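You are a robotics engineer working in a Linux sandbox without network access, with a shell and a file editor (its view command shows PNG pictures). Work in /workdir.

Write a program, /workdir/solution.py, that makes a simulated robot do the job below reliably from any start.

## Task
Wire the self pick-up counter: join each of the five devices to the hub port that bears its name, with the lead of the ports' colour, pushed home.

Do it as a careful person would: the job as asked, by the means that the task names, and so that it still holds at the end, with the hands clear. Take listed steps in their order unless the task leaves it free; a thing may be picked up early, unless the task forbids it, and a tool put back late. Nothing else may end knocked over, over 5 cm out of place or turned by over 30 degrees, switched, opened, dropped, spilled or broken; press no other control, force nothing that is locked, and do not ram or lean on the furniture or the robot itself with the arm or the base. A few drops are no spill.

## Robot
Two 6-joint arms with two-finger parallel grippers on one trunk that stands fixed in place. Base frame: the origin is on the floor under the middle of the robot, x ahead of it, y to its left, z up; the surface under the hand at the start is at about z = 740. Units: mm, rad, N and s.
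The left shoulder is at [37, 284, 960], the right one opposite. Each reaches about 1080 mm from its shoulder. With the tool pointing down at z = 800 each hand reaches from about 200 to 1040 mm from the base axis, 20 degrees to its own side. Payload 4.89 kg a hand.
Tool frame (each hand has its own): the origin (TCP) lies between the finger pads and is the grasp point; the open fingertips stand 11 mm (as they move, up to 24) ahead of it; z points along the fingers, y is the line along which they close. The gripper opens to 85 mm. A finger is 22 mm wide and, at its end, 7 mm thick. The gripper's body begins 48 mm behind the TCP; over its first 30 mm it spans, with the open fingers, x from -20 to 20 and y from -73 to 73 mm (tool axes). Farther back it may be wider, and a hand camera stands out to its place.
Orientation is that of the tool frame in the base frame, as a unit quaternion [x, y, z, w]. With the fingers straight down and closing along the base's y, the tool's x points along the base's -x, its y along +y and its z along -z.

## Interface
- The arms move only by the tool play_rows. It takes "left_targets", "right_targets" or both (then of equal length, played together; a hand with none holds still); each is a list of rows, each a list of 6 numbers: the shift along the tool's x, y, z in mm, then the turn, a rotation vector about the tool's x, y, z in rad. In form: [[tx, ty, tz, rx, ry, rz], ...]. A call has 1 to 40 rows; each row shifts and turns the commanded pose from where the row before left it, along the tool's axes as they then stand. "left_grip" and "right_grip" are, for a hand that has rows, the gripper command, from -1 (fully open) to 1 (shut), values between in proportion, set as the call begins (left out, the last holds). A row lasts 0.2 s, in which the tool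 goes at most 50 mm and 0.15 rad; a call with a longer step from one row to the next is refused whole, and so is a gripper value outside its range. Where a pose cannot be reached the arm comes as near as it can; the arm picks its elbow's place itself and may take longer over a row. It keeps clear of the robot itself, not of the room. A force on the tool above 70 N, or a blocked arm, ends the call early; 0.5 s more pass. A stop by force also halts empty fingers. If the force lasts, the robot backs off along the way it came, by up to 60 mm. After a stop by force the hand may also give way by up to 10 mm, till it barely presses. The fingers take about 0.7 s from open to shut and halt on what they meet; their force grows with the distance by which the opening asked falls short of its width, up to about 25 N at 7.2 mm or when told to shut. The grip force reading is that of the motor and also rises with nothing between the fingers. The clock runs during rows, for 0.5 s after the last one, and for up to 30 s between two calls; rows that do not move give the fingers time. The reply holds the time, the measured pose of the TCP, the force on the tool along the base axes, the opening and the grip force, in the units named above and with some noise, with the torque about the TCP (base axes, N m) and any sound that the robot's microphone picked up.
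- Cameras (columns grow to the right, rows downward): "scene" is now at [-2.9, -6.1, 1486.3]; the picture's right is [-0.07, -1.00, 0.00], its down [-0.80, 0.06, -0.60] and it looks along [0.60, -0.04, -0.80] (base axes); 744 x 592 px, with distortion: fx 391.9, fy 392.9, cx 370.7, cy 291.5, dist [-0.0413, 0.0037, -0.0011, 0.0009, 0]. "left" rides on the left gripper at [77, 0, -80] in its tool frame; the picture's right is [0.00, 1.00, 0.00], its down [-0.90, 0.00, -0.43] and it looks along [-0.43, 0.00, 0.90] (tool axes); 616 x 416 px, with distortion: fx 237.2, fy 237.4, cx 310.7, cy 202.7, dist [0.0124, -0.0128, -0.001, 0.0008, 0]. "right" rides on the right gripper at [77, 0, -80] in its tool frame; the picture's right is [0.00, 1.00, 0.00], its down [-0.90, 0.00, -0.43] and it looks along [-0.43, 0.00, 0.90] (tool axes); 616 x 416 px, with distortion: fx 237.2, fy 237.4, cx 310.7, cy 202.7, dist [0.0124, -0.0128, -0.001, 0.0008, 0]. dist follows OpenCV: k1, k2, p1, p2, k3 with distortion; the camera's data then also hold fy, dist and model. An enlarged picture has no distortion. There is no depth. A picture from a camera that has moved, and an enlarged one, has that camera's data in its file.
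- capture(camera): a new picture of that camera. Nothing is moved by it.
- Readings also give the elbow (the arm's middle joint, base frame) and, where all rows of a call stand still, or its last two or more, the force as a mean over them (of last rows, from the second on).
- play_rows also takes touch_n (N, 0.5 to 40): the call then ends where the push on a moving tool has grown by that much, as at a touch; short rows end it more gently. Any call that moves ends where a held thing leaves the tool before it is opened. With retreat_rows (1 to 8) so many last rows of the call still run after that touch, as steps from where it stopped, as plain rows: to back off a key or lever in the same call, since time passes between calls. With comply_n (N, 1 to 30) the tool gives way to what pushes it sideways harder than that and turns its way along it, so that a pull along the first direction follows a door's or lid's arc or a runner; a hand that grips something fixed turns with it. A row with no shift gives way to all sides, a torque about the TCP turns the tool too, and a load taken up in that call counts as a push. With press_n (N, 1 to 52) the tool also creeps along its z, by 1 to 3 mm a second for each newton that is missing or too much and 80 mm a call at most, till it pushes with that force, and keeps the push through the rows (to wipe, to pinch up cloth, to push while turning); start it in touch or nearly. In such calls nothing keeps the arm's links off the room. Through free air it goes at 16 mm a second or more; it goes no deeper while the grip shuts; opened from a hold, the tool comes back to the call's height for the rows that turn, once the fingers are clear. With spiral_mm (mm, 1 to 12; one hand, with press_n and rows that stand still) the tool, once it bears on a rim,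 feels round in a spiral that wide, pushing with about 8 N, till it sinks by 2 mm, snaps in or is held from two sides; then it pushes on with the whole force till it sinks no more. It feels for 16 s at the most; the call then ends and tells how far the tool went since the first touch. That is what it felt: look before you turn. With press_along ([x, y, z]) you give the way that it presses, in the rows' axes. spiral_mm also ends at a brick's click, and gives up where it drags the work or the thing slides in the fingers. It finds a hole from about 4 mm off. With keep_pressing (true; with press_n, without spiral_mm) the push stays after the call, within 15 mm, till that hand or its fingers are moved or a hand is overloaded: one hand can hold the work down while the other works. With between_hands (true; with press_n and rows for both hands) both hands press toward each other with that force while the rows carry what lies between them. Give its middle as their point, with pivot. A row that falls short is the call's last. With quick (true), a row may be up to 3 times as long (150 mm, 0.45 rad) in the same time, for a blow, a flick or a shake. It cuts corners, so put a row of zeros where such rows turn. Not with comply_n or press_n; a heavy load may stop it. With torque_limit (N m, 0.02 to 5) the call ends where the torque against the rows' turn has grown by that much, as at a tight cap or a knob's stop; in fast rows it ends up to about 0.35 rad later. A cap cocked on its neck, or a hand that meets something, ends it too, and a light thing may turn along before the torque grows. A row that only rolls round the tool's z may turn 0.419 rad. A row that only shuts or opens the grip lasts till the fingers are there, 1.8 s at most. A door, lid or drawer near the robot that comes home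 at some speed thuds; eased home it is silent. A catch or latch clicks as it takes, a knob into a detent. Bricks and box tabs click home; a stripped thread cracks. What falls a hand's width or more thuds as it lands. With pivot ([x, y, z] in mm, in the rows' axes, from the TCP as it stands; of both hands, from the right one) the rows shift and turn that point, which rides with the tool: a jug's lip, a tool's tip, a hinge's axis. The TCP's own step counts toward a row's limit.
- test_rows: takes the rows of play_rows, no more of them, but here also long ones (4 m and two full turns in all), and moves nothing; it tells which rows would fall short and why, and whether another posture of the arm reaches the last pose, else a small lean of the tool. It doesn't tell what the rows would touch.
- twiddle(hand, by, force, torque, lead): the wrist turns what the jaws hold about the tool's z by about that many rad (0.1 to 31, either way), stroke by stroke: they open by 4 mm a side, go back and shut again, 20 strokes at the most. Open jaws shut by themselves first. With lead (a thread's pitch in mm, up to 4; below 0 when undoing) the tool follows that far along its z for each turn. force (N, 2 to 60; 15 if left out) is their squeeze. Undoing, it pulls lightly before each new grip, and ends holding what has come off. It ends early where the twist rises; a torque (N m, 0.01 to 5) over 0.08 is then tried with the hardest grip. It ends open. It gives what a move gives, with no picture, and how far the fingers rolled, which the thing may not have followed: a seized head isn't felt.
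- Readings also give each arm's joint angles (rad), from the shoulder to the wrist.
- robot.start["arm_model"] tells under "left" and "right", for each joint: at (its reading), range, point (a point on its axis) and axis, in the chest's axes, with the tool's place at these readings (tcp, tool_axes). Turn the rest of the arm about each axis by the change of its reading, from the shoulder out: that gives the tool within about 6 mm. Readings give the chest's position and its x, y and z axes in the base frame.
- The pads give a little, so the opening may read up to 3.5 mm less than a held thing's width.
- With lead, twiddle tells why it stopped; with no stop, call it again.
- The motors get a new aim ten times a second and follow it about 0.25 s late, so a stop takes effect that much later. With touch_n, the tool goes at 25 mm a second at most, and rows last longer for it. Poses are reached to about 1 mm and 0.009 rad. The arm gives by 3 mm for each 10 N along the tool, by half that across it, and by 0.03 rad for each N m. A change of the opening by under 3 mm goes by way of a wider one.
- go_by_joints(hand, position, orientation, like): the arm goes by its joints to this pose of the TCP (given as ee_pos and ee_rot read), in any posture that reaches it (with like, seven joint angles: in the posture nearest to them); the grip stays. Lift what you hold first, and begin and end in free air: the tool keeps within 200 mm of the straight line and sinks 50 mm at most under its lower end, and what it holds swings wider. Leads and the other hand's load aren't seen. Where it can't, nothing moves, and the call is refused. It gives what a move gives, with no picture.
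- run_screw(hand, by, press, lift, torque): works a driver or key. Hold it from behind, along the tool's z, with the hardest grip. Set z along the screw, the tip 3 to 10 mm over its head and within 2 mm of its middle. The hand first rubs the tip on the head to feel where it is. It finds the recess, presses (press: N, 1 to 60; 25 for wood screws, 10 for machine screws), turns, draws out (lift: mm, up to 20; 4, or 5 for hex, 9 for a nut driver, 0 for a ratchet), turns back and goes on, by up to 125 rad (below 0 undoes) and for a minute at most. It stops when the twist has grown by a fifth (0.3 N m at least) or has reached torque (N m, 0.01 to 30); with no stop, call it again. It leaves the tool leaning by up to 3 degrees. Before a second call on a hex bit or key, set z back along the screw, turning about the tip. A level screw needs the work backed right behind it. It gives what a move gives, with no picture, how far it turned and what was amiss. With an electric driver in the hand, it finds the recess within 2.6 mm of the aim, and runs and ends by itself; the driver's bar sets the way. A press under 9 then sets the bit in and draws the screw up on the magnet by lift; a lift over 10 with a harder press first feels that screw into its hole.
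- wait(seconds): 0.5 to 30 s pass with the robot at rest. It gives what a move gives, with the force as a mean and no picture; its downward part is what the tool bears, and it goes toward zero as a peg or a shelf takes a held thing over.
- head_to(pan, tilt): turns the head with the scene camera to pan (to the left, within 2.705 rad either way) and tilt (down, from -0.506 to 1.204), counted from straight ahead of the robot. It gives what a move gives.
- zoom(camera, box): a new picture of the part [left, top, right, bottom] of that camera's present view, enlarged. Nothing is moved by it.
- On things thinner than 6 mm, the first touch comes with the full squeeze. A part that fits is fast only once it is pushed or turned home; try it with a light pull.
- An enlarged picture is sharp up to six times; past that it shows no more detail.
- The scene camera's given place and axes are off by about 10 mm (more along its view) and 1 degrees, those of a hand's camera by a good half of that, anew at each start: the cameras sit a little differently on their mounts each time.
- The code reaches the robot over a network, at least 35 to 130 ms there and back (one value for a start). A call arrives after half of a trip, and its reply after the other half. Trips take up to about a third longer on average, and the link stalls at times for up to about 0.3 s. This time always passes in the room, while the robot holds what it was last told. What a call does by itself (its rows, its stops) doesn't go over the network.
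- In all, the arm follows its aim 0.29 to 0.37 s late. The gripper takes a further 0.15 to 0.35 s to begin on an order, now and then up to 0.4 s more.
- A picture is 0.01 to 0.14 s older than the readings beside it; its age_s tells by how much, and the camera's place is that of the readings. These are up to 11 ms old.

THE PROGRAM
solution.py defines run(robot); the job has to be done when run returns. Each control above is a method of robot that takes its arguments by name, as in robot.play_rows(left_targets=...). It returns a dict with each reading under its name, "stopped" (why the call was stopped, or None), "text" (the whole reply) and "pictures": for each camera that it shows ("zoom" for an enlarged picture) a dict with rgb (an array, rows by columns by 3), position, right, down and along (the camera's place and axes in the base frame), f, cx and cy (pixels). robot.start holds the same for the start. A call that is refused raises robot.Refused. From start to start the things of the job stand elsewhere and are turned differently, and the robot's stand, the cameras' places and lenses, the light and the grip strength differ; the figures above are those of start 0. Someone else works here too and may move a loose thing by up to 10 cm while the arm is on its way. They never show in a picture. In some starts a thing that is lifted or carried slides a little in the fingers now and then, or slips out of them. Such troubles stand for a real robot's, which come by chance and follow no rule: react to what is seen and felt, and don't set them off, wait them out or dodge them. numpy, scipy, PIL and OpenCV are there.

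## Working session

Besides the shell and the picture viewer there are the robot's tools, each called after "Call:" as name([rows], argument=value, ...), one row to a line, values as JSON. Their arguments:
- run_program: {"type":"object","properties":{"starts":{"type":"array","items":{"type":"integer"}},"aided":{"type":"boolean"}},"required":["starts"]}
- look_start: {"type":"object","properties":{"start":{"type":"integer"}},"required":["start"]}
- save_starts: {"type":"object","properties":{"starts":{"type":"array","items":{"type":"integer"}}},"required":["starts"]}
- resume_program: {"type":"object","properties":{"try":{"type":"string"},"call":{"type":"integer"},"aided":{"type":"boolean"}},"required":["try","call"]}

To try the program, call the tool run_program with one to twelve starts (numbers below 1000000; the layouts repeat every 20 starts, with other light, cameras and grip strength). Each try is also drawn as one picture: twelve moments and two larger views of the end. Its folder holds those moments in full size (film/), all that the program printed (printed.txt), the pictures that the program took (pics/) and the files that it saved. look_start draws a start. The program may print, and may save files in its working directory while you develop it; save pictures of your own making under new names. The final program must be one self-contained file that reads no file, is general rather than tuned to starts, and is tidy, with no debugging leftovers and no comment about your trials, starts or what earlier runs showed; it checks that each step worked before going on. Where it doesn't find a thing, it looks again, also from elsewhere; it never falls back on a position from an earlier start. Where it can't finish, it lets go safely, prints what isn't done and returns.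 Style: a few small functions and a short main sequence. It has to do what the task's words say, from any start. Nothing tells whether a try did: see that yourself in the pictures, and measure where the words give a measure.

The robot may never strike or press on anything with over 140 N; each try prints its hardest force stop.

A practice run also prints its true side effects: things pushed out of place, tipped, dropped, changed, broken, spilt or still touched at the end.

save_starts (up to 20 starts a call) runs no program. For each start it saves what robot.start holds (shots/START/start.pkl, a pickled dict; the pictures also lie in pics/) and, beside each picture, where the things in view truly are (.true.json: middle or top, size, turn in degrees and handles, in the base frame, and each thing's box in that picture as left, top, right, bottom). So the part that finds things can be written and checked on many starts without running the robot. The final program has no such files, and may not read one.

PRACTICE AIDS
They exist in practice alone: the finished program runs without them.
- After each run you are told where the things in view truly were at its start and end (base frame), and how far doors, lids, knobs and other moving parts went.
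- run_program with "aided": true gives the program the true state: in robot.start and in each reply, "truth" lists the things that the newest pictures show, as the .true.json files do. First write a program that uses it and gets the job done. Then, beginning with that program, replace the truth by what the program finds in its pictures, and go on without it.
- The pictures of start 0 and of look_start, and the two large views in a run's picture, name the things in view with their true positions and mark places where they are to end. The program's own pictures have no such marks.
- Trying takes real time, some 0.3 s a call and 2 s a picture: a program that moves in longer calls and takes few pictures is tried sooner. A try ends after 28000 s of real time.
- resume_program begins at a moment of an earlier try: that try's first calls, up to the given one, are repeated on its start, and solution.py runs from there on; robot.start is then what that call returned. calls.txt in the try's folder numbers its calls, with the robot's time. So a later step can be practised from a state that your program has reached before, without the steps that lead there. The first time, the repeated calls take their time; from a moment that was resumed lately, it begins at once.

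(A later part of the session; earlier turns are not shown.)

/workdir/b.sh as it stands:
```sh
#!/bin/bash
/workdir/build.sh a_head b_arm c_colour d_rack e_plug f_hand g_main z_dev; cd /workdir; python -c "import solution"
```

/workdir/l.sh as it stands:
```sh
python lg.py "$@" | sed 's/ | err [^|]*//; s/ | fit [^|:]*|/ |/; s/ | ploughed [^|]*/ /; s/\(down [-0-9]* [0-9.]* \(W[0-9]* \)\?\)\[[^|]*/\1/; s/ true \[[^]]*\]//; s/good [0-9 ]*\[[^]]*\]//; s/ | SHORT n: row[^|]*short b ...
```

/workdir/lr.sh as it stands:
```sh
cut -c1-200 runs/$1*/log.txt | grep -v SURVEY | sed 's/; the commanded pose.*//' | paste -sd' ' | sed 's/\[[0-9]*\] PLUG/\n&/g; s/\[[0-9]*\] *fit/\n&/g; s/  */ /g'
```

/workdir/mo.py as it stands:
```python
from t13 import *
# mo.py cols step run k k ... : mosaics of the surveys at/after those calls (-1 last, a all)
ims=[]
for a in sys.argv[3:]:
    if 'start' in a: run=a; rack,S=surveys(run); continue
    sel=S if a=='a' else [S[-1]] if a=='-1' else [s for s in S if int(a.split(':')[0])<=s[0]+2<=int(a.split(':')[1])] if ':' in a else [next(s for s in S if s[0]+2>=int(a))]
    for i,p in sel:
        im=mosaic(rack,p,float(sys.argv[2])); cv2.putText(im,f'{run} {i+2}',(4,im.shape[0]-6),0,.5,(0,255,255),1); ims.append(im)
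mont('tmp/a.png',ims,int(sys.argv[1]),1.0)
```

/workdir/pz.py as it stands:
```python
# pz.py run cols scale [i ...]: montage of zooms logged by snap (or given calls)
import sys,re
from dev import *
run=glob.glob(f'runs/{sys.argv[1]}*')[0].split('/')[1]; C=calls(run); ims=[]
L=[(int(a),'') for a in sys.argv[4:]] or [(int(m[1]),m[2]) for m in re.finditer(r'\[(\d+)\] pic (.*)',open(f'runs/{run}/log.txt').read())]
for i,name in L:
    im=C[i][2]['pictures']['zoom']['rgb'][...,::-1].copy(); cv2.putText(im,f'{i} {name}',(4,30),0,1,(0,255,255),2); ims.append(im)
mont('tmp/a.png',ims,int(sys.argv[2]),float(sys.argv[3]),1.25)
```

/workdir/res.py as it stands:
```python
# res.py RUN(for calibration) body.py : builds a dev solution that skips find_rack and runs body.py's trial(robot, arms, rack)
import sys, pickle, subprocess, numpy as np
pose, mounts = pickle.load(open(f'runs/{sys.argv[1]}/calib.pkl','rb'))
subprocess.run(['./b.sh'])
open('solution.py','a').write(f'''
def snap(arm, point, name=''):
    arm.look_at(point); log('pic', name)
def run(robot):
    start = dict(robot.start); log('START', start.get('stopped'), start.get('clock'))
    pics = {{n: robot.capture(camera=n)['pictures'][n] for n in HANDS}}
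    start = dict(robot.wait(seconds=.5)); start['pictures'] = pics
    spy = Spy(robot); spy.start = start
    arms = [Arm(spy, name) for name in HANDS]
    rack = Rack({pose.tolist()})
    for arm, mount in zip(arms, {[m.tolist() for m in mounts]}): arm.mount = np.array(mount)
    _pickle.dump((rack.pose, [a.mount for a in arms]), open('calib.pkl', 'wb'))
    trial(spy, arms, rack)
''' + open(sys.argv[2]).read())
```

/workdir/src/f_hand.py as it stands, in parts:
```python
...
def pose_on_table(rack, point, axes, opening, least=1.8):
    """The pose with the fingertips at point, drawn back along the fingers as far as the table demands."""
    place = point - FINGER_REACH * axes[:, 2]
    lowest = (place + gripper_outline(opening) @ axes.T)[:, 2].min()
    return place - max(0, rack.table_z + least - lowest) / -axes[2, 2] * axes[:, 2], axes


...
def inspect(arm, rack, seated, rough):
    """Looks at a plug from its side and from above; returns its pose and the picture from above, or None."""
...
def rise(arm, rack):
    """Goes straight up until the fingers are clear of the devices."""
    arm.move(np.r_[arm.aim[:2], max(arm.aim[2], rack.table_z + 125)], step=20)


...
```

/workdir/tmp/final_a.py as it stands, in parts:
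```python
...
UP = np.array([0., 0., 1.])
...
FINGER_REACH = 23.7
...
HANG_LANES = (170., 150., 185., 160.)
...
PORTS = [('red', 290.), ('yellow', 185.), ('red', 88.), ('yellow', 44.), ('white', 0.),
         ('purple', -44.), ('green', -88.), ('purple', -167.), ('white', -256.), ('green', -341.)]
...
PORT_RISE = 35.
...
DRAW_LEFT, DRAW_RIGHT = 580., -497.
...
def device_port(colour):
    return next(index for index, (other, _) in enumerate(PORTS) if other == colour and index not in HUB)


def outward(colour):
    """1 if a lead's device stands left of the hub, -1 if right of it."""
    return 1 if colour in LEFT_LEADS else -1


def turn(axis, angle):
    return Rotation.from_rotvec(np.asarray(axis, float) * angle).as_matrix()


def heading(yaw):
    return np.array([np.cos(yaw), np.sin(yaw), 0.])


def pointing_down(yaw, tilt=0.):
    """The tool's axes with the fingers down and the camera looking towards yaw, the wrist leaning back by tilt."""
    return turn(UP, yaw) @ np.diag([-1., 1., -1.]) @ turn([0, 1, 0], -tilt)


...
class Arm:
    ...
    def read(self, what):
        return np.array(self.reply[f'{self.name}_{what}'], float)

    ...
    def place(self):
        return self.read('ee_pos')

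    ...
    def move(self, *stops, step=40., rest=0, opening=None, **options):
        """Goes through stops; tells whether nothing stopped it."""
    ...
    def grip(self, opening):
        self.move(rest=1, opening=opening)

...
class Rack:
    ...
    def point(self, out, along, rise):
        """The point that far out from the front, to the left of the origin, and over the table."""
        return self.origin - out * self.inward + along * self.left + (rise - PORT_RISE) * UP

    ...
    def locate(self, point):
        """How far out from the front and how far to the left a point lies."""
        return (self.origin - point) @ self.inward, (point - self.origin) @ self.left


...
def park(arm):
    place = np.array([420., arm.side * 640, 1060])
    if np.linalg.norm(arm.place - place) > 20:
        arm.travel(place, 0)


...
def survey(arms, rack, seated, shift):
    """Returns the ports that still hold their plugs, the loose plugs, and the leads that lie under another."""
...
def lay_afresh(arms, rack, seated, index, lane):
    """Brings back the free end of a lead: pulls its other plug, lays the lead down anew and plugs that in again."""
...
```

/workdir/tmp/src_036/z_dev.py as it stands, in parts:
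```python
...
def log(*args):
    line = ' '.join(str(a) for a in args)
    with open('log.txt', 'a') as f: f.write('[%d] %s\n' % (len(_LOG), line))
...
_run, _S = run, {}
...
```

```bash
cd /workdir && for r in 020 022 023 024 025 026 027 028 029; do f=$(ls runs/${r}_*/solution.py | head -1); echo "$r hang:$(grep -c hang $f) $(cat runs/${r}_*/log.txt | grep -c 'PLUG') plugs, hangs $(cat runs/${r}_*/log.txt | grep -ci 'PLUG hang\|hung\|HANG') side $(cat runs/${r}_*/log.txt | grep -ci 'side')"; done; grep -h -A12 "PLUG hang\|'D'" runs/02[5-9]*/log.txt runs/03*/log.txt | grep "fit\|PLUG\|grip" | cut -c1-90 | head -70
```

```text
020 hang:5 34 plugs, hangs 0 side 1
022 hang:5 77 plugs, hangs 0 side 3
023 hang:5 92 plugs, hangs 0 side 1
024 hang:5 103 plugs, hangs 3 side 3
025 hang:5 111 plugs, hangs 5 side 2
026 hang:5 114 plugs, hangs 6 side 2
027 hang:5 67 plugs, hangs 0 side 2
028 hang:5 125 plugs, hangs 4 side 2
029 hang:5 114 plugs, hangs 0 side 6
[122] PLUG hang 1 left
[142] PLUG yellow [142. 185.] tries 0 ('left', 0.0, 3, '')
[146]   fit [143.  184.8] z8.2 ypr [-147.   -1.   87.] doubt 0.12/0.005 | err [-0.8  0.4  
[152]   grip 5.7 5.7
[161] PLUG yellow [169. 170.] tries 1 ('left', 0.0, 3, '')
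[195] PLUG hang 1 left
[215] PLUG yellow [130. 155.] tries 0 ('left', 0.0, 3, '')
[219]   fit [132.3 154.1] z7.8 ypr [-132.   -0.   89.] doubt 0.10/0.004 | err [ 0.1 -0.3 -
[224]   grip 13.2 13.2
[237] PLUG yellow [109. 190.] tries 1 ('left', 0.0, 3, '')
[241]   fit [111.9 190. ] z8.2 ypr [-6.  0. 77.] doubt 0.07/0.008 | err [-0.3 -0.2 -0.9] y
[264] PLUG hang 1 left
[284] PLUG yellow [213. 216.] tries 0 ('left', 0.0, 3, '')
[288]   fit [213.9 215.5] z7.6 ypr [133.   0.  90.] doubt 0.14/0.006 | err [-3.2  0.7  0.5
[293]   grip 13.0 13.0
[306] PLUG yellow [165. 260.] tries 1 ('left', 0.0, 3, '')
[310]   fit [164.6 260. ] z6.7 ypr [48. -0. 89.] doubt 0.15/0.005 | err [-0.9  1.3 -0.4] y
[351] PLUG hang 1 left
[371] PLUG yellow [181. 203.] tries 0 ('left', 0.0, 3, '')
[375]   fit [182.  203.6] z7.5 ypr [77. -0. 89.] doubt 0.13/0.007 | err [-2.4  1.8  0.4] y
[380]   grip 13.1 13.1
[393] PLUG yellow [175. 258.] tries 1 ('left', 0.0, 3, '')
[397]   fit [175.9 258.8] z7.0 ypr [52. -0. 89.] doubt 0.15/0.005 | err [-0.9  1.4 -0.1] y
[712] PLUG hang 2 left
[732] PLUG red [172. 219.] tries 0 ('left', 0.0, 2, '')
[736]   fit [171.5 218.7] z6.0 ypr [-66.  -1.  -1.] doubt 0.08/0.006 | err [ 0.5  0.5 -0.1
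[741]   grip 12.0 12.0
[1000] PLUG yellow [138. 251.] tries 2 ('left', 0.0, 1, 'D')
[1004]   fit [140.8 251.3] z21.1 ypr [150. -37.  40.] doubt 0.08/0.029 | err [0.8 0.3 1. ]
[1014] PLUG yellow [ 15. 191.] tries 2 ('left', 0.3, 1, '')
[1018]   fit [ 18.1 186.6] z33.7 ypr [-3. -0.  1.] doubt 0.01/0.011 | err [-0.6  0.5 -0.4]
[1024]   grip 15.2 15.2
[111] PLUG hang 1 left
[131] PLUG yellow [175. 176.] tries 0 ('left', 0.0, 3, '')
[135]   fit [174.3 175.7] z9.7 ypr [-63.  -3.   6.] doubt 0.03/0.011 | err [-0.8 -0.3  1.7
[142]   grip 15.1 15.1
[328] PLUG hang 8 right
[348] PLUG white [112. -61.] tries 0 ('left', 0.0, 4, '')
[352]   fit [112.9 -62.8] z6.8 ypr [-31.  20.  65.] doubt 0.26/0.071 | err [-0.9 -0.1 -2.9
[359]   grip 0.1 0.1
[368] PLUG white [ 90. -57.] tries 1 ('left', 0.0, 4, '')
[473] PLUG hang 8 right
[493] PLUG white [ 176. -100.] tries 0 ('left', 0.0, 4, '')
[497]   fit [ 175.1 -100. ] z5.4 ypr [-57.   1.  -3.] doubt 0.31/0.043 | err [-0.1 -0.6  0
[504]   grip 3.2 3.1
[513] PLUG white [190. -90.] tries 1 ('left', 0.0, 4, '')
[533] PLUG hang 8 right
[553] PLUG white [ 181. -102.] tries 0 ('left', 0.0, 4, '')
[557]   fit [ 175.9 -104.5] z8.8 ypr [-59.   9.  39.] doubt 0.34/0.069 | err [-1.2  0.5  4
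[564]   grip 13.9 13.9
[365] PLUG white [291. 261.] tries 0 ('right', 0.0, 8, 'D')
[369]   fit [293.9 268.8] z-5.4 ypr [115.  24. -90.] doubt 0.21/0.796 | err [  4.5   1.  -
[375] PLUG white [ 242. -257.] tries 3 ('right', 0.0, 8, '')
[379]   fit [ 243.1 -255.3] z4.7 ypr [-90.  -1.  -4.] doubt 0.05/0.020 | err [-0.5 -0.5 -0
[386]   grip 13.9 13.9
[396] PLUG white [292. 263.] tries 1 ('right', 0.0, 8, 'D')
[400]   fit [291.3 265.1] z4.5 ypr [283.  -6.  90.] doubt 0.48/0.842 | err [-0.2 -1.  -0.9
[406] PLUG white [ 242. -257.] tries 4 ('right', 0.0, 8, '')
[410]   fit [ 243.3 -255.7] z5.6 ypr [-90.   1.  -5.] doubt 0.06/0.025 | err [-0.1  0.4  0
[417]   grip 14.0 14.0
[427] PLUG white [291. 261.] tries 2 ('right', 0.0, 8, 'D')
[431]   fit: nothing seen
[437] PLUG white [ 243. -258.] tries 5 ('right', 0.0, 8, '')
[441]   fit [ 243.3 -256.2] z4.8 ypr [-91.   0.  -5.] doubt 0.07/0.023 | err [-0.6 -0.7 -0
[448]   grip 14.1 14.1
[458] PLUG white [291. 261.] tries 3 ('right', 0.0, 8, 'D')
[462]   fit [291.8 265.4] z1.9 ypr [104.  15.  95.] doubt 0.10/0.507 | err [ 2.3  0.1 -3.5
[468] PLUG white [291. 261.] tries 4 ('right', 0.0, 8, 'D')
[472]   fit [290.8 263.3] z5.0 ypr [104.   4.  64.] doubt 0.11/0.282 | err [ 0.  -0.3 -0.5
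[478] PLUG white [291. 261.] tries 5 ('right', 0.0, 8, 'D')
```

```bash
cd /workdir && sh l.sh 029 | cut -c1-200 | grep "^029" ; cat > tmp/x1.py <<'E'
def look_plug(arms, rack, seated, colour='yellow'):
    seated, plugs, covered = survey(arms, rack, seated, 0)
    rough = next(p for p in plugs if p.colour == colour)
    park(arms[1])
    return inspect(arms[0], rack, seated, rough)
def roll(arm, rack, plug, way, stroke, yawed):
    side = way * heading(plug.yaw + np.pi / 2)
    axes = pointing_down(plug.yaw + yawed)
    top = np.r_[plug.place[:2], rack.table_z + 12 + FINGER_REACH] + (4 if yawed else 2) * side
    arm.move((top + 70 * UP, axes), opening=0)
    arm.move(top + 14 * UP, step=10)
    arm.move(top - 4 * UP, step=1.5, touch_n=3)
    log('touch', (arm.place - top).round(1), arm.read('force'))
    for k in range(4):
        arm.move(arm.aim + stroke / 4 * side, step=2)
        log('f', arm.read('force'))
    rise(arm, rack)
def trial(robot, arms, rack):
    arm, seated = arms[0], {1}
    plug, _ = look_plug(arms, rack, seated); log('pic', 'start')
    for way, stroke, yawed in ((1, 24, 0), (-1, 24, 0), (-1, 24, 0), (1, 24, 0)):
        roll(arm, rack, plug, way, stroke, yawed)
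        plug, _ = inspect(arm, rack, seated, plug); log('pic', way)
E
python res.py 029_start102 tmp/x1.py && python -c "import solution"; grep PLUG runs/029_start102/log.txt | head -2
```

```text
029_start100 [29]y [53] yellow [109. 116.] t0 (3, '') | down 44 2.7 | slid 12.0 | grip 14.6 | rejected [74]yP [98]r [122]r [145]g [169]g [192]w [215]w [238]p [262]p GAPS [0.0, 0.4, -0.4, 0.0, -0.4, 0.
029_start101 [29]y [53]y [76] red [45. 251.] t0 (0, '') [84] red [46. 253.] t1 (0, '') | fit left [46. 252.1] z6.6 ypr [92. -0. 1.] d0.009 [97] red [45. 253.] t2 (0, '') [105] red [45. 253.] t3 (0, ''
029_start102 [29]y [53]y [76]r [100]r [123]p [146]p [169]g [192]g [215] white [261. -204.] t0 (8, '') | down 0 0 | slid 1.6 | grip 14.1 | push [-5.7 -1.2 -2.8] | spiral SNAP [241]w GAPS [0.0, 0.4, 0.0
029_start103 [29]y [53]y [76]r [90]r [104]r [116]rP [141]rP [165]g [188]g [211]p [235]p [258]w [282]w GAPS [0.0, 0.4, -0.4, 0.0, -0.4, 0.4, -0.4, 0.0, 0.4, -0.8] 
029_start104 [29]y [53]yP [77]r [101]rP [125]p [149]pP [173]g [198]gP [222]w [245]w GAPS [-1.2, -1.2, -1.6, -1.2, -1.6, 0.4, 0.0, 0.4, 0.0, 0.0] 
029_start105 [29]y [53]y [76]r [100] red [119. 109.] t0 (2, '') | down -32 1.7 | slid 0.4 | grip 12.2 | push [-9.2 -0.3 0.4] | spiral SNAP [126]p [149]p [172]w [195] white [131. -2.] t0 (4, '') | down
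029_start106 [29]y [53]y [76]r [100]r [123] purple [49. -336.] t0 (7, '') | down 0 0 | slid 0.4 | grip 17.7 | push [-8.8 -1.6 -0.5] | spiral SNAP [148]p [171] green [262. -336.] t0 (9, '') | down 0 0 
029_start107 [29] yellow [136. 280.] t0 (1, '') SHORT 5.0 mm and 0.035 rad) | down 0 0 | slid -0.4 | grip 14.8 | push [-0.6 -0.2 -0.2] SNAP [53]y [76]r [100]rP [124]p [147]pP [171]g [195] green [30. -
029_start108 [29]y [53]yP [77]r [101]rP [125]g [148]g [171]w [194]w [217]p [229]pP [254]p GAPS [-0.8, -0.4, -0.8, -0.8, -0.8, -0.4, -0.4, -0.4, -0.8, -1.2] 
029_start109 [29]y [53]yP [77]r [101]rP [125]p [148]p [171]w [194]w [217]g [240]gP GAPS [-1.2, -1.2, -1.2, -1.2, -0.8, 0.4, 0.0, 0.0, 0.0, -0.4]
[29] PLUG yellow [175. 234.] tries 0 (1, '')
[53] PLUG yellow [173. 116.] tries 0 (3, '')
```

Call:
resume_program(try="029_start102", call=53)

```text
start 102: the program ran to its end; ended at 191 s after 60 calls; force stops 0; side effects: none; picture: runs/043_start102/film.png
truly, at the start (base frame, mm): red lead middle [420.0, 9.0, 743.0]; red plug middle [412.0, 261.0, 746.0], turned 2.0 degrees; red plug middle [430.0, -242.0, 746.0], turned -178.0 degrees; purple lead middle [470.0, -229.0, 742.0]; purple plug middle [483.0, 2.0, 745.0], turned -3.0 degrees; purple plug middle [459.0, -460.0, 745.0], turned 177.0 degrees; yellow lead middle [358.0, -32.0, 743.0]; yellow plug middle [351.0, 211.0, 746.0], turned 1.0 degrees; yellow plug middle [363.0, -275.0, 746.0], turned -179.0 degrees; green lead middle [338.0, -199.0, 742.0]; green plug middle [325.0, 65.0, 745.0], turned 3.0 degrees; green plug middle [350.0, -462.0, 745.0], turned -177.0 degrees; white lead middle [272.0, 33.0, 742.0]; white plug middle [282.0, 293.0, 745.0], turned -2.0 degrees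; white plug middle [264.0, -227.0, 745.0], turned 178.0 degrees; battery middle [411.0, -517.0, 767.0], turned -90.0 degrees
truly, at the end (base frame, mm): red lead middle [420.0, 9.0, 743.0]; red plug middle [412.0, 261.0, 746.0], turned 2.0 degrees; red plug middle [430.0, -242.0, 746.0], turned -178.0 degrees; purple lead middle [470.0, -229.0, 742.0]; purple plug middle [483.0, 2.0, 745.0], turned -3.0 degrees; purple plug middle [459.0, -460.0, 745.0], turned 177.0 degrees; yellow lead middle [354.0, 209.0, 749.0]; yellow plug middle [513.0, 160.0, 775.0], turned -90.0 degrees; yellow plug middle [353.0, 90.0, 746.0], turned -136.0 degrees; green lead middle [338.0, -199.0, 742.0]; green plug middle [325.0, 65.0, 745.0], turned 3.0 degrees; green plug middle [350.0, -462.0, 745.0], turned -177.0 degrees; white lead middle [272.0, 33.0, 742.0]; white plug middle [282.0, 293.0, 745.0], turned -2.0 degrees; white plug middle [264.0, -227.0, 745.0], turned 178.0 degrees; battery middle [411.0, -621.0, 767.0], turned -90.0 degrees
```

```bash
cd /workdir && sh lr.sh 043; python pz.py 043 5 .45
```

```text
[0] START None 102.8 
[9] fit left [173.4 117. ] z5.9 ypr [-49. -1. -5.] doubt 0.005 [9] pic start [12] touch [0. 0.6 0.9] [ 0.1 -0.1 -0.2] [13] f [-0.3 0.7 0.1] [14] f [-0.9 0. 0.3] [15] f [ 0.1 -0.7 -0.4] [16] f [-0.1 -0.4 0.2] 
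[21] fit left [173.2 116.8] z5.9 ypr [-49. -1. 73.] doubt 0.004 [21] pic 1 [24] touch [-0.2 -0.1 1.1] [-0.1 0.9 0.8] [25] f [-0.1 0. 0.7] [26] f [ 0.5 -0.6 0.6] [27] f [ 0.4 -0.1 -0.3] [28] f [0.6 1.5 0.1] 
[33] fit left [174.7 116.1] z7.0 ypr [-48. -1. -4.] doubt 0.005 [33] pic -1 [36] touch [-0.7 -1. 1. ] [-0.7 -0.5 0. ] [37] f [ 0.5 0.1 -0.4] [38] f [-0.2 -0.2 0.2] [39] f [ 0. 0.1 -0.7] [40] f [ 0.1 0.2 -0.3] 
[45] fit left [174.5 116.3] z6.4 ypr [-48. -0. -3.] doubt 0.004 [45] pic -1 [48] touch [-0. 0.6 0.9] [-0.1 -0.4 0.3] [49] f [-0.9 -0.2 2.4] [50] f [ 0.8 -0.1 1.6] [51] f [-0.3 1.2 -0.5] [52] f [0.1 0.2 0.4] 
[57] fit left [174.2 115.8] z6.1 ypr [-46. -1. -4.] doubt 0.005 [57] pic 1
```

View /workdir/tmp/a.png

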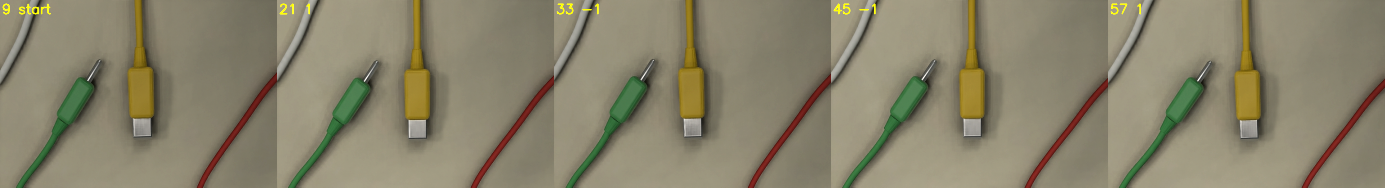

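```bash
cd /workdir && python - <<'E'
s=open('tmp/x1.py').read()
a=s.index('    for k in range(4):'); b=s.index('    rise(arm, rack)')
s=s[:a]+'''    arm.move(arm.aim + stroke * side, step=1.5, press_n=press)
    log('f', arm.read('force'), (arm.place - top).round(1))
'''+s[b:]
s=s.replace('way, stroke, yawed):','way, stroke, yawed, press):').replace('way, stroke, yawed in ((1, 24, 0), (-1, 24, 0), (-1, 24, 0), (1, 24, 0))','way, stroke, yawed, press in ((1, 24, 0, 3), (-1, 24, 0, 3), (-1, 24, 0, 6), (1, 24, 0, 6))').replace('roll(arm, rack, plug, way, stroke, yawed)','roll(arm, rack, plug, way, stroke, yawed, press)')
open('tmp/x1.py','w').write(s)
E
python res.py 029_start102 tmp/x1.py && python -c "import solution"
```

```text
(no output)
```

Call:
resume_program(try="029_start102", call=53)

```text
start 102: the program ran to its end; ended at 184 s after 48 calls; force stops 0; side effects: none; picture: runs/044_start102/film.png
truly, at the start (base frame, mm): red lead middle [420.0, 9.0, 743.0]; red plug middle [412.0, 261.0, 746.0], turned 2.0 degrees; red plug middle [430.0, -242.0, 746.0], turned -178.0 degrees; purple lead middle [470.0, -229.0, 742.0]; purple plug middle [483.0, 2.0, 745.0], turned -3.0 degrees; purple plug middle [459.0, -460.0, 745.0], turned 177.0 degrees; yellow lead middle [358.0, -32.0, 743.0]; yellow plug middle [351.0, 211.0, 746.0], turned 1.0 degrees; yellow plug middle [363.0, -275.0, 746.0], turned -179.0 degrees; green lead middle [338.0, -199.0, 742.0]; green plug middle [325.0, 65.0, 745.0], turned 3.0 degrees; green plug middle [350.0, -462.0, 745.0], turned -177.0 degrees; white lead middle [272.0, 33.0, 742.0]; white plug middle [282.0, 293.0, 745.0], turned -2.0 degrees; white plug middle [264.0, -227.0, 745.0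], turned 178.0 degrees; battery middle [411.0, -517.0, 767.0], turned -90.0 degrees
truly, at the end (base frame, mm): red lead middle [420.0, 9.0, 743.0]; red plug middle [412.0, 261.0, 746.0], turned 2.0 degrees; red plug middle [430.0, -242.0, 746.0], turned -178.0 degrees; purple lead middle [470.0, -229.0, 742.0]; purple plug middle [483.0, 2.0, 745.0], turned -3.0 degrees; purple plug middle [459.0, -460.0, 745.0], turned 177.0 degrees; yellow lead middle [350.0, 199.0, 749.0]; yellow plug middle [513.0, 160.0, 775.0], turned -90.0 degrees; yellow plug middle [357.0, 83.0, 746.0], turned -127.0 degrees; green lead middle [339.0, -200.0, 742.0]; green plug middle [320.0, 63.0, 745.0], turned 11.0 degrees; green plug middle [350.0, -462.0, 745.0], turned -177.0 degrees; white lead middle [272.0, 33.0, 742.0]; white plug middle [282.0, 293.0, 745.0], turned -4.0 degrees; white plug middle [264.0, -227.0, 745.0], turned 178.0 degrees; battery middle [411.0, -621.0, 767.0], turned -90.0 degrees
```

```bash
cd /workdir && sh lr.sh 044; python pz.py 044 5 .45
```

```text
[0] START None 102.8 
[9] fit left [173.2 117. ] z6.0 ypr [-49. -1. -5.] doubt 0.004 [9] pic start [12] touch [1. 0. 0.9] [0.2 0.4 0.8] [13] f [-1.3 -1.5 3.1] [18. 15.2 1. ] 
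[18] fit left [157.5 131. ] z6.2 ypr [-38. 0. -1.] doubt 0.003 [18] pic 1 [21] touch [1.9 0. 1. ] [0. 1. 0.1] [22] f [0.3 0.5 2.5] [-12.2 -18.7 1. ] 
[27] fit left [172.1 112.2] z7.1 ypr [-39. -1. -9.] doubt 0.009 [27] pic -1 [30] touch [-0.6 -1.3 1. ] [0.1 0.1 1.6] [31] f [2.1 4.6 8.2] [-14.5 -18.6 0.9] 
[36] fit left [186.5 93.5] z7.0 ypr [-44. -1. -4.] doubt 0.004 [36] pic -1 [39] touch [-0.2 0. 0.9] [ 0.2 -0.3 -0.1] [40] f [-3. -1.7 5.3] [16. 16.3 1.1] 
[45] fit left [170.4 108.7] z6.2 ypr [-38. -0. -1.] doubt 0.004 [45] pic 1
```

View /workdir/tmp/a.png

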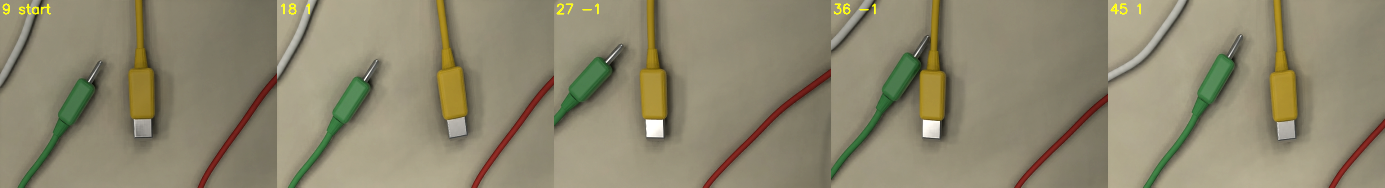

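```bash
cd /workdir && cat > tmp/x1.py <<'E'
def look_plug(arms, rack, seated, colour='yellow'):
    seated, plugs, covered = survey(arms, rack, seated, 0)
    rough = next(p for p in plugs if p.colour == colour)
    park(arms[1])
    return inspect(arms[0], rack, seated, rough)
def roll(arm, rack, plug, way, first, last, over):
    boot = np.r_[(plug.place - 27 * heading(plug.yaw))[:2], rack.table_z + 7]
    def pose(lean, opening, lift=0):
        axes = pointing_down(plug.yaw) @ turn([1, 0, 0], way * lean)
        place, _ = pose_on_table(rack, boot + 4 * axes[:, 2], axes, opening, 1)
        return place + lift * UP, axes
    arm.move(pose(-first, 15, 80), opening=15)
    arm.move(pose(-first, 15, 22), step=20)
    arm.move(pose(-first, 15), step=4, touch_n=6)
    arm.grip(0); log('grip', arm.read('opening'), arm.read('force'))
    snap(arm, boot, 'held')
    arm.move(pose(-first, 15, 15), pose(last, 12, 15), step=8)
    if over: arm.move(pose(last, 12, 90), pose(over, 12, 90), pose(last, 12, 90), pose(last, 12, 15), step=15)
    arm.move(pose(last, 12), step=4, touch_n=4); log('down', arm.read('opening'), arm.read('force'), (arm.place - pose(last, 12)[0]).round(1))
    snap(arm, boot, 'down')
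    arm.grip(12)
    snap(arm, boot, 'open')
    arm.move(arm.aim - 25 * arm.axes[:, 2] * [1, 1, .1], step=5)
    rise(arm, rack)
def trial(robot, arms, rack):
    arm, seated = arms[0], {1}
    plug, _ = look_plug(arms, rack, seated); log('pic', 'start')
    for way, first, last, over in ((1, .38, .96, 0), (-1, .38, .96, 0), (1, .38, .96, 0), (1, .38, .96, 0), (-1, .38, .96, 0)):
        roll(arm, rack, plug, way, first, last, over)
        plug, _ = inspect(arm, rack, seated, plug); log('pic', way)
E
python res.py 029_start102 tmp/x1.py && python -c "import solution"
```

```text
(no output)
```

Call:
resume_program(try="029_start102", call=53)

```text
start 102: the program ran to its end; ended at 224 s after 92 calls; force stops 0; side effects: none; picture: runs/045_start102/film.png
truly, at the start (base frame, mm): red lead middle [420.0, 9.0, 743.0]; red plug middle [412.0, 261.0, 746.0], turned 2.0 degrees; red plug middle [430.0, -242.0, 746.0], turned -178.0 degrees; purple lead middle [470.0, -229.0, 742.0]; purple plug middle [483.0, 2.0, 745.0], turned -3.0 degrees; purple plug middle [459.0, -460.0, 745.0], turned 177.0 degrees; yellow lead middle [358.0, -32.0, 743.0]; yellow plug middle [351.0, 211.0, 746.0], turned 1.0 degrees; yellow plug middle [363.0, -275.0, 746.0], turned -179.0 degrees; green lead middle [338.0, -199.0, 742.0]; green plug middle [325.0, 65.0, 745.0], turned 3.0 degrees; green plug middle [350.0, -462.0, 745.0], turned -177.0 degrees; white lead middle [272.0, 33.0, 742.0]; white plug middle [282.0, 293.0, 745.0], turned -2.0 degrees; white plug middle [264.0, -227.0, 745.0], turned 178.0 degrees; battery middle [411.0, -517.0, 767.0], turned -90.0 degrees
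truly, at the end (base frame, mm): red lead middle [420.0, 9.0, 743.0]; red plug middle [412.0, 261.0, 746.0], turned 3.0 degrees; red plug middle [430.0, -242.0, 746.0], turned -178.0 degrees; purple lead middle [470.0, -229.0, 742.0]; purple plug middle [483.0, 2.0, 745.0], turned -3.0 degrees; purple plug middle [459.0, -460.0, 745.0], turned 177.0 degrees; yellow lead middle [353.0, 206.0, 749.0]; yellow plug middle [513.0, 160.0, 775.0], turned -90.0 degrees; yellow plug middle [355.0, 87.0, 746.0], turned -132.0 degrees; green lead middle [346.0, -202.0, 742.0]; green plug middle [312.0, 52.0, 745.0], turned 27.0 degrees; green plug middle [350.0, -463.0, 745.0], turned -178.0 degrees; white lead middle [272.0, 33.0, 742.0]; white plug middle [282.0, 293.0, 745.0], turned -2.0 degrees; white plug middle [264.0, -227.0, 745.0], turned 178.0 degrees; battery middle [411.0, -621.0, 767.0], turned -90.0 degrees
```

```bash
cd /workdir && sh lr.sh 045; sed -i 's/^mont(/ims=ims[int(__import__("os").environ.get("SKIP",0)):]\nmont(/' pz.py; SKIP=1 python pz.py 045 4 .5
```

```text
[0] START None 102.8 
[9] fit left [173.3 117. ] z6.3 ypr [-49. -1. -4.] doubt 0.004 [9] pic start [13] grip 7.5 [-0.1 -0.5 0. ] [14] pic held [16] down 7.5 [ 1. 0.1 -0.3] [-0.3 -0.5 -1.1] [17] pic down [19] pic open 
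[25] fit left [175.2 116.1] z6.0 ypr [-45. -1. 70.] doubt 0.004 [25] pic 1 [29] grip 0.0 [0.1 1.7 4.4] [30] pic held [32] down 0.0 [-0.3 -0.1 -0.4] [ 0.4 -0.3 -0.5] [33] pic down [35] pic open 
[41] fit left [177.3 113.8] z6.4 ypr [-44. -1. -5.] doubt 0.004 [41] pic -1 [45] grip 0.0 [-2.1 0. 6.9] [46] pic held [47] STOP stopped in row 3 (left hand): the held thing left the tool [48] down 0.0 [0.1 0.2 0.3] [-16.4 -15.6 6.5] [49] pic down [51] pic open 
[57] fit left [174.5 114.6] z6.1 ypr [-44. -0. -4.] doubt 0.004 [57] pic 1 [61] grip 0.0 [-2.2 0. 4. ] [62] pic held [63] STOP stopped in row 3 (left hand): the held thing left the tool [64] down 0.0 [0.3 0. 0.6] [-19.6 -20.2 6.4] [65] pic down [67] pic open 
[73] fit left [171.7 114.3] z5.8 ypr [-45. -1. -5.] doubt 0.004 [73] pic 1 [77] grip 0.0 [-0.6 1.1 6.6] [78] pic held [80] down 0.0 [-0.1 1.2 -0.6] [-0.6 1.3 -1.1] [81] pic down [83] pic open 
[89] fit left [172.8 113.2] z5.9 ypr [-42. -1. -6.] doubt 0.005 [89] pic -1
```

View /workdir/tmp/a.png

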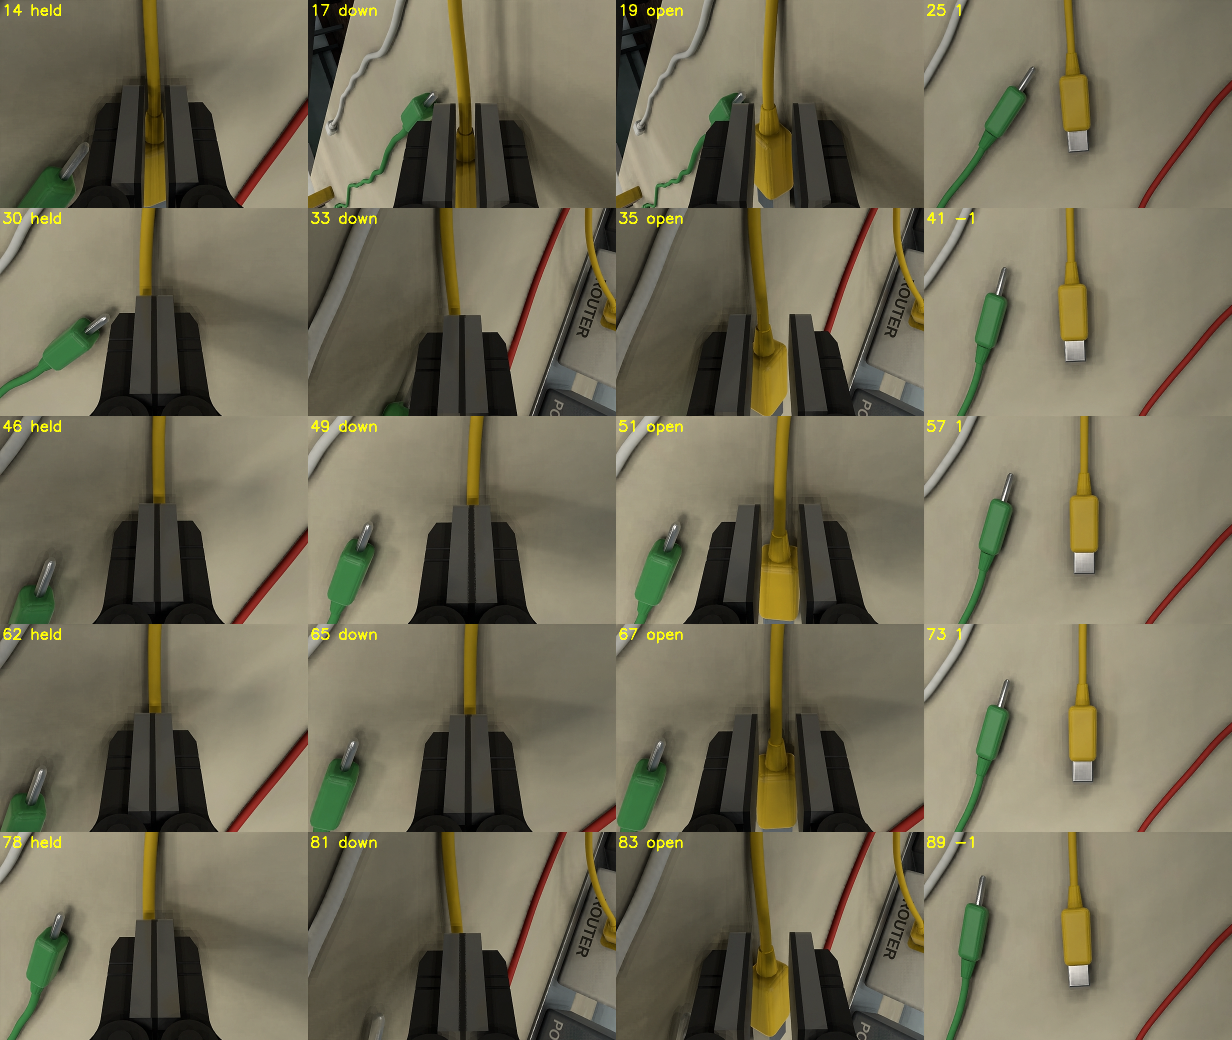

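```bash
cd /workdir && cat > tmp/x1.py <<'E'
def plan_lay(rack, colour, start, hang, lane=HANG_LANES[0]):
    way, along = outward(colour), PORTS[device_port(colour)][1]
    far = DRAW_LEFT if way > 0 else DRAW_RIGHT
    stops = [(lane, far, height, 1) for height in ((150, 230, 150) if colour == 'green' else (150,))]
    T = _S['T']
    stops = [(lane, rack.locate(start)[1], 150, 0), *stops]
    stops += [(lane, far - way * back, height, t)
              for back, height, t in ((340, 535, T), (340, 480, T), (225, 375, T), (85, 205, T), (0, 140, T))]
    stops += [(100, .9 * far + .1 * along, 130, .3 * T), (60, .55 * far + .45 * along, 100, 0), (50, along, 80, 0)]
    return [(rack.point(*place), pointing_down(rack.yaw + way * turned * np.pi / 2)) for *place, turned in stops]
def look_plug(arms, rack, seated, colour='yellow'):
    seated, plugs, covered = survey(arms, rack, seated, 0)
    rough = next(p for p in plugs if p.colour == colour)
    park(arms[1])
    return inspect(arms[0], rack, seated, rough)
def trial(robot, arms, rack):
    arm, seated = arms[0], {1}
    for T in (0, 1, 0, 0, 1):
        _S['T'] = T
        lay_afresh(arms, rack, seated, 1, 170)
        plug, _ = look_plug(arms, rack, seated); log('pic', T)
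E
python res.py 029_start102 tmp/x1.py && python -c "import solution"
```

```text
(no output)
```

Call:
resume_program(try="029_start102", call=53)

```text
start 102: the program ran to its end; ended at 427 s after 126 calls; force stops 0; side effects: none; picture: runs/046_start102/film.png
truly, at the start (base frame, mm): red lead middle [420.0, 9.0, 743.0]; red plug middle [412.0, 261.0, 746.0], turned 2.0 degrees; red plug middle [430.0, -242.0, 746.0], turned -178.0 degrees; purple lead middle [470.0, -229.0, 742.0]; purple plug middle [483.0, 2.0, 745.0], turned -3.0 degrees; purple plug middle [459.0, -460.0, 745.0], turned 177.0 degrees; yellow lead middle [358.0, -32.0, 743.0]; yellow plug middle [351.0, 211.0, 746.0], turned 1.0 degrees; yellow plug middle [363.0, -275.0, 746.0], turned -179.0 degrees; green lead middle [338.0, -199.0, 742.0]; green plug middle [325.0, 65.0, 745.0], turned 3.0 degrees; green plug middle [350.0, -462.0, 745.0], turned -177.0 degrees; white lead middle [272.0, 33.0, 742.0]; white plug middle [282.0, 293.0, 745.0], turned -2.0 degrees; white plug middle [264.0, -227.0, 745.0], turned 178.0 degrees; battery middle [411.0, -517.0, 767.0], turned -90.0 degrees
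truly, at the end (base frame, mm): red lead middle [420.0, 10.0, 743.0]; red plug middle [412.0, 261.0, 746.0], turned 2.0 degrees; red plug middle [430.0, -242.0, 746.0], turned -178.0 degrees; purple lead middle [470.0, -229.0, 742.0]; purple plug middle [483.0, 2.0, 745.0], turned -3.0 degrees; purple plug middle [459.0, -460.0, 745.0], turned 177.0 degrees; yellow lead middle [359.0, 245.0, 748.0]; yellow plug middle [513.0, 160.0, 774.0], turned -90.0 degrees; yellow plug middle [325.0, 154.0, 747.0], turned -141.0 degrees; green lead middle [338.0, -199.0, 742.0]; green plug middle [325.0, 65.0, 745.0], turned 3.0 degrees; green plug middle [350.0, -462.0, 745.0], turned -177.0 degrees; white lead middle [273.0, 33.0, 742.0]; white plug middle [307.0, 288.0, 745.0], turned -18.0 degrees; white plug middle [264.0, -227.0, 745.0], turned 178.0 degrees; battery middle [411.0, -621.0, 767.0], turned -90.0 degrees
```

```bash
cd /workdir && sh lr.sh 046; python pz.py 046 5 .45; mv tmp/a.png tmp/b.png; python mo.py 3 1.9 046_start102 a; python - <<'E'
import cv2,numpy as np
a,b=cv2.imread('/workdir/tmp/a.png'),cv2.imread('/workdir/tmp/b.png'); w=min(a.shape[1],b.shape[1])
cv2.imwrite('/workdir/tmp/a.png',np.vstack([b[:,:w],a[:,:w]]))
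E
```

```text
[0] START None 102.8 
[0] PLUG hang 1 [7] took 15.0 [8] play_rows ['heard: pop'] [14] push [0.3 0.1 0.3] SNAP 
[25] fit left [192.5 258.8] z8.0 ypr [-47. 4. -4.] doubt 0.006 [25] pic 0 
[25] PLUG hang 1 [31] took 15.4 [32] play_rows ['heard: pop'] [38] push [ 0.1 0.3 -0.2] SNAP 
[49] fit left [180.7 164.4] z6.4 ypr [-39. -0. -4.] doubt 0.004 [49] pic 1 
[49] PLUG hang 1 [55] took 14.9 [56] play_rows ['heard: pop'] [62] push [-4.6 -0.2 -2.1] [64] spiral ['heard: snap'] [64] STOP stopped in row 3 (left hand): it sank and bears again, or is held from two sides 
[75] fit left [249.7 270.5] z7.7 ypr [-89. 2. 6.] doubt 0.004 [75] pic 0 
[75] PLUG hang 1 [81] took 15.2 [82] play_rows ['heard: pop'] [88] push [0.8 0. 0.5] SNAP 
[99] fit left [240.6 284.4] z9.9 ypr [-82. -2. 18.] doubt 0.007 [99] pic 0 
[99] PLUG hang 1 [105] took 14.9 [106] play_rows ['heard: pop'] [112] push [ 0.1 -0.3 -0.1] SNAP 
[123] fit left [202.6 180.3] z7.2 ypr [-52. 0. -3.] doubt 0.006 [123] pic 1
```

View /workdir/tmp/a.png

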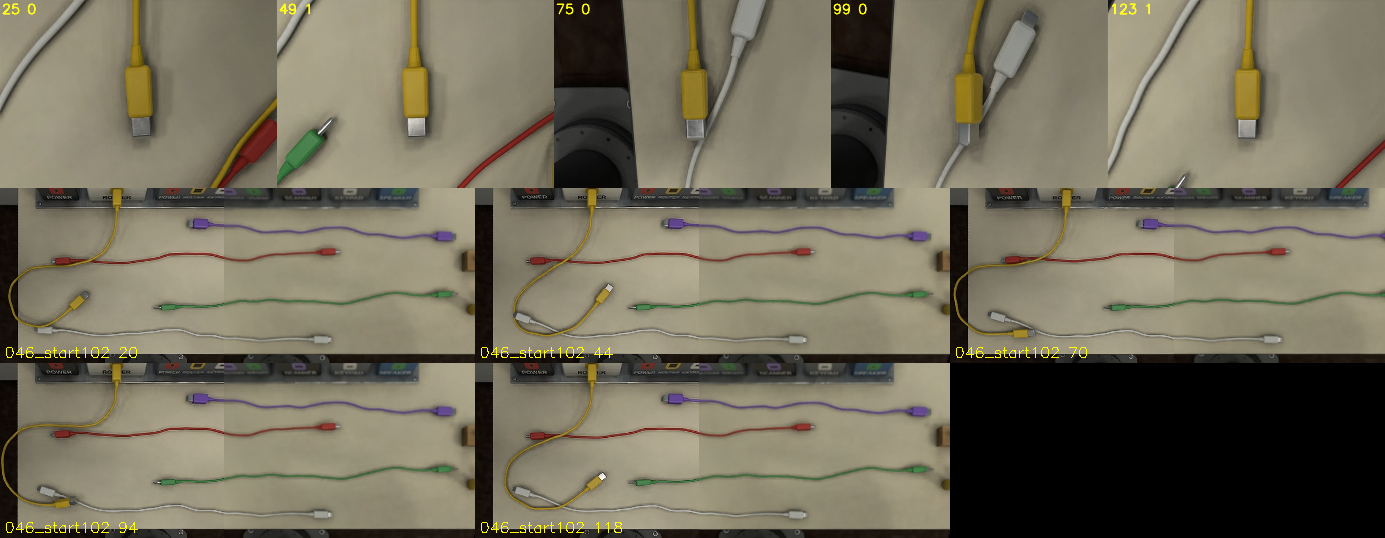

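```bash
cd /workdir && cat > tmp/x1.py <<'E'
def look_plug(arms, rack, seated, colour='yellow'):
    seated, plugs, covered = survey(arms, rack, seated, 0)
    rough = next(p for p in plugs if p.colour == colour)
    park(arms[1])
    return inspect(arms[0], rack, seated, rough)
def flip(arm, rack, plug, way, h0, extra):
    axes, side = pointing_down(plug.yaw), way * heading(plug.yaw + np.pi / 2)
    base = np.r_[plug.place[:2], rack.table_z + FINGER_REACH]
    arm.move((base + 80 * UP, axes), opening=28)
    arm.move(base + 22 * UP, step=20)
    arm.move(base + h0 * UP, step=4, touch_n=6, rest=1)
    path = [(2, h0), (6 + extra, h0 + 4.5), (12 + 2 * extra, h0 + 8)]
    arm.move(*[base + (7 + y) * side + z * UP for y, z in path], step=1.5)
    snap(arm, plug.place + 15 * side, 'mid')
    arm.move(base + (7 + 22 + 2 * extra) * side + (h0 + 8) * UP, step=1.5)
    snap(arm, plug.place + 25 * side, 'end')
    rise(arm, rack)
def trial(robot, arms, rack):
    arm, seated = arms[0], {1}
    plug, _ = look_plug(arms, rack, seated)
    for way, h0, extra in ((1, 7, 2), (-1, 7, 2), (1, 8, 4), (-1, 5, 0), (-1, 8, 0), (1, 6, 1)):
        flip(arm, rack, plug, way, h0, extra)
        plug, _ = inspect(arm, rack, seated, plug); log('pic', way)
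E
python res.py 029_start102 tmp/x1.py && python -c "import solution"
```

```text
(no output)
```

Call:
resume_program(try="029_start102", call=53)

```text
start 102: the program ran to its end; ended at 225 s after 84 calls; force stops 0; side effects: none; picture: runs/047_start102/film.png
truly, at the start (base frame, mm): red lead middle [420.0, 9.0, 743.0]; red plug middle [412.0, 261.0, 746.0], turned 2.0 degrees; red plug middle [430.0, -242.0, 746.0], turned -178.0 degrees; purple lead middle [470.0, -229.0, 742.0]; purple plug middle [483.0, 2.0, 745.0], turned -3.0 degrees; purple plug middle [459.0, -460.0, 745.0], turned 177.0 degrees; yellow lead middle [358.0, -32.0, 743.0]; yellow plug middle [351.0, 211.0, 746.0], turned 1.0 degrees; yellow plug middle [363.0, -275.0, 746.0], turned -179.0 degrees; green lead middle [338.0, -199.0, 742.0]; green plug middle [325.0, 65.0, 745.0], turned 3.0 degrees; green plug middle [350.0, -462.0, 745.0], turned -177.0 degrees; white lead middle [272.0, 33.0, 742.0]; white plug middle [282.0, 293.0, 745.0], turned -2.0 degrees; white plug middle [264.0, -227.0, 745.0], turned 178.0 degrees; battery middle [411.0, -517.0, 767.0], turned -90.0 degrees
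truly, at the end (base frame, mm): red lead middle [420.0, 9.0, 743.0]; red plug middle [412.0, 261.0, 746.0], turned 2.0 degrees; red plug middle [430.0, -242.0, 746.0], turned -178.0 degrees; purple lead middle [470.0, -229.0, 742.0]; purple plug middle [483.0, 2.0, 745.0], turned -3.0 degrees; purple plug middle [459.0, -460.0, 745.0], turned 177.0 degrees; yellow lead middle [353.0, 206.0, 749.0]; yellow plug middle [513.0, 160.0, 775.0], turned -90.0 degrees; yellow plug middle [352.0, 88.0, 746.0], turned -133.0 degrees; green lead middle [337.0, -201.0, 742.0]; green plug middle [316.0, 61.0, 745.0], turned 8.0 degrees; green plug middle [350.0, -463.0, 745.0], turned -178.0 degrees; white lead middle [272.0, 33.0, 742.0]; white plug middle [282.0, 293.0, 745.0], turned -2.0 degrees; white plug middle [264.0, -227.0, 745.0], turned 178.0 degrees; battery middle [411.0, -621.0, 767.0], turned -90.0 degrees
```

```bash
cd /workdir && sh lr.sh 047; python pz.py 047 6 .4
```

```text
[0] START None 102.8 
[9] fit left [173.1 116.8] z6.4 ypr [-49. -1. -4.] doubt 0.006 [14] pic mid [16] pic end 
[21] fit left [163.4 126.7] z6.3 ypr [-39. -0. -3.] doubt 0.004 [21] pic 1 [26] pic mid [28] pic end 
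[33] fit left [168.5 121.6] z6.1 ypr [-40. -1. -5.] doubt 0.004 [33] pic -1 [38] pic mid [40] pic end 
[45] fit left [160.8 129.6] z6.9 ypr [-34. -1. 74.] doubt 0.005 [45] pic 1 [50] pic mid [52] pic end 
[57] fit left [178. 112.1] z7.5 ypr [-46. -0. -3.] doubt 0.006 [57] pic -1 [62] pic mid [64] pic end 
[69] fit left [183.5 108.1] z6.1 ypr [-49. -1. -5.] doubt 0.004 [69] pic -1 [74] pic mid [76] pic end 
[81] fit left [175.2 114.1] z6.0 ypr [-44. -0. -3.] doubt 0.004 [81] pic 1
```

View /workdir/tmp/a.png

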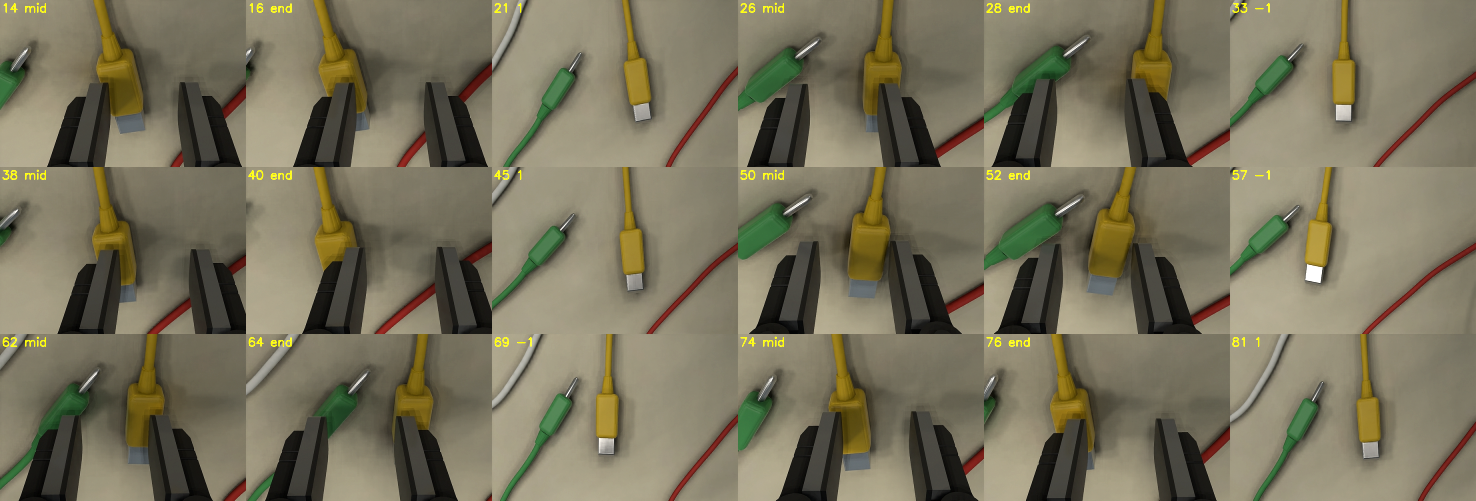

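```bash
cd /workdir && cat > tmp/x1.py <<'E'
def look_plug(arms, rack, seated, colour='yellow'):
    seated, plugs, covered = survey(arms, rack, seated, 0)
    rough = next(p for p in plugs if p.colour == colour)
    park(arms[1])
    return inspect(arms[0], rack, seated, rough)
def twist(arm, rack, index, angle, out):
    point = rack.point(out, PORTS[index][1], PORT_RISE - 2)
    def pose(lean, back=0):
        axes = pointing_down(rack.yaw) @ turn([1, 0, 0], lean)
        return point - (FINGER_REACH - 9 + back) * axes[:, 2], axes
    arm.move((point + 150 * UP, pointing_down(rack.yaw)), pose(-angle / 2, 70), opening=26)
    arm.move(pose(-angle / 2, 25), step=20)
    arm.move(pose(-angle / 2), step=5, touch_n=6)
    snap(arm, point, 'at')
    arm.grip(0); log('grip', arm.read('opening'), arm.read('force'))
    arm.move(*[pose(a) for a in np.linspace(-angle / 2, angle / 2, 9)[1:]], rest=2); log('grip', arm.read('opening'), arm.read('force'))
    snap(arm, point, 'turned')
    arm.grip(20)
    arm.move(pose(angle / 2, 60), step=10)
    rise(arm, rack)
def trial(robot, arms, rack):
    arm, seated = arms[0], {1}
    plug, _ = look_plug(arms, rack, seated)
    for angle, out in ((1.7, 62), (1.7, 62), (-1.7, 62), (-1.7, 72), (-1.7, 72)):
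        twist(arm, rack, 1, angle, out)
        plug, _ = inspect(arm, rack, seated, plug); log('pic', angle)
E
python res.py 029_start102 tmp/x1.py && python -c "import solution"
```

```text
(no output)
```

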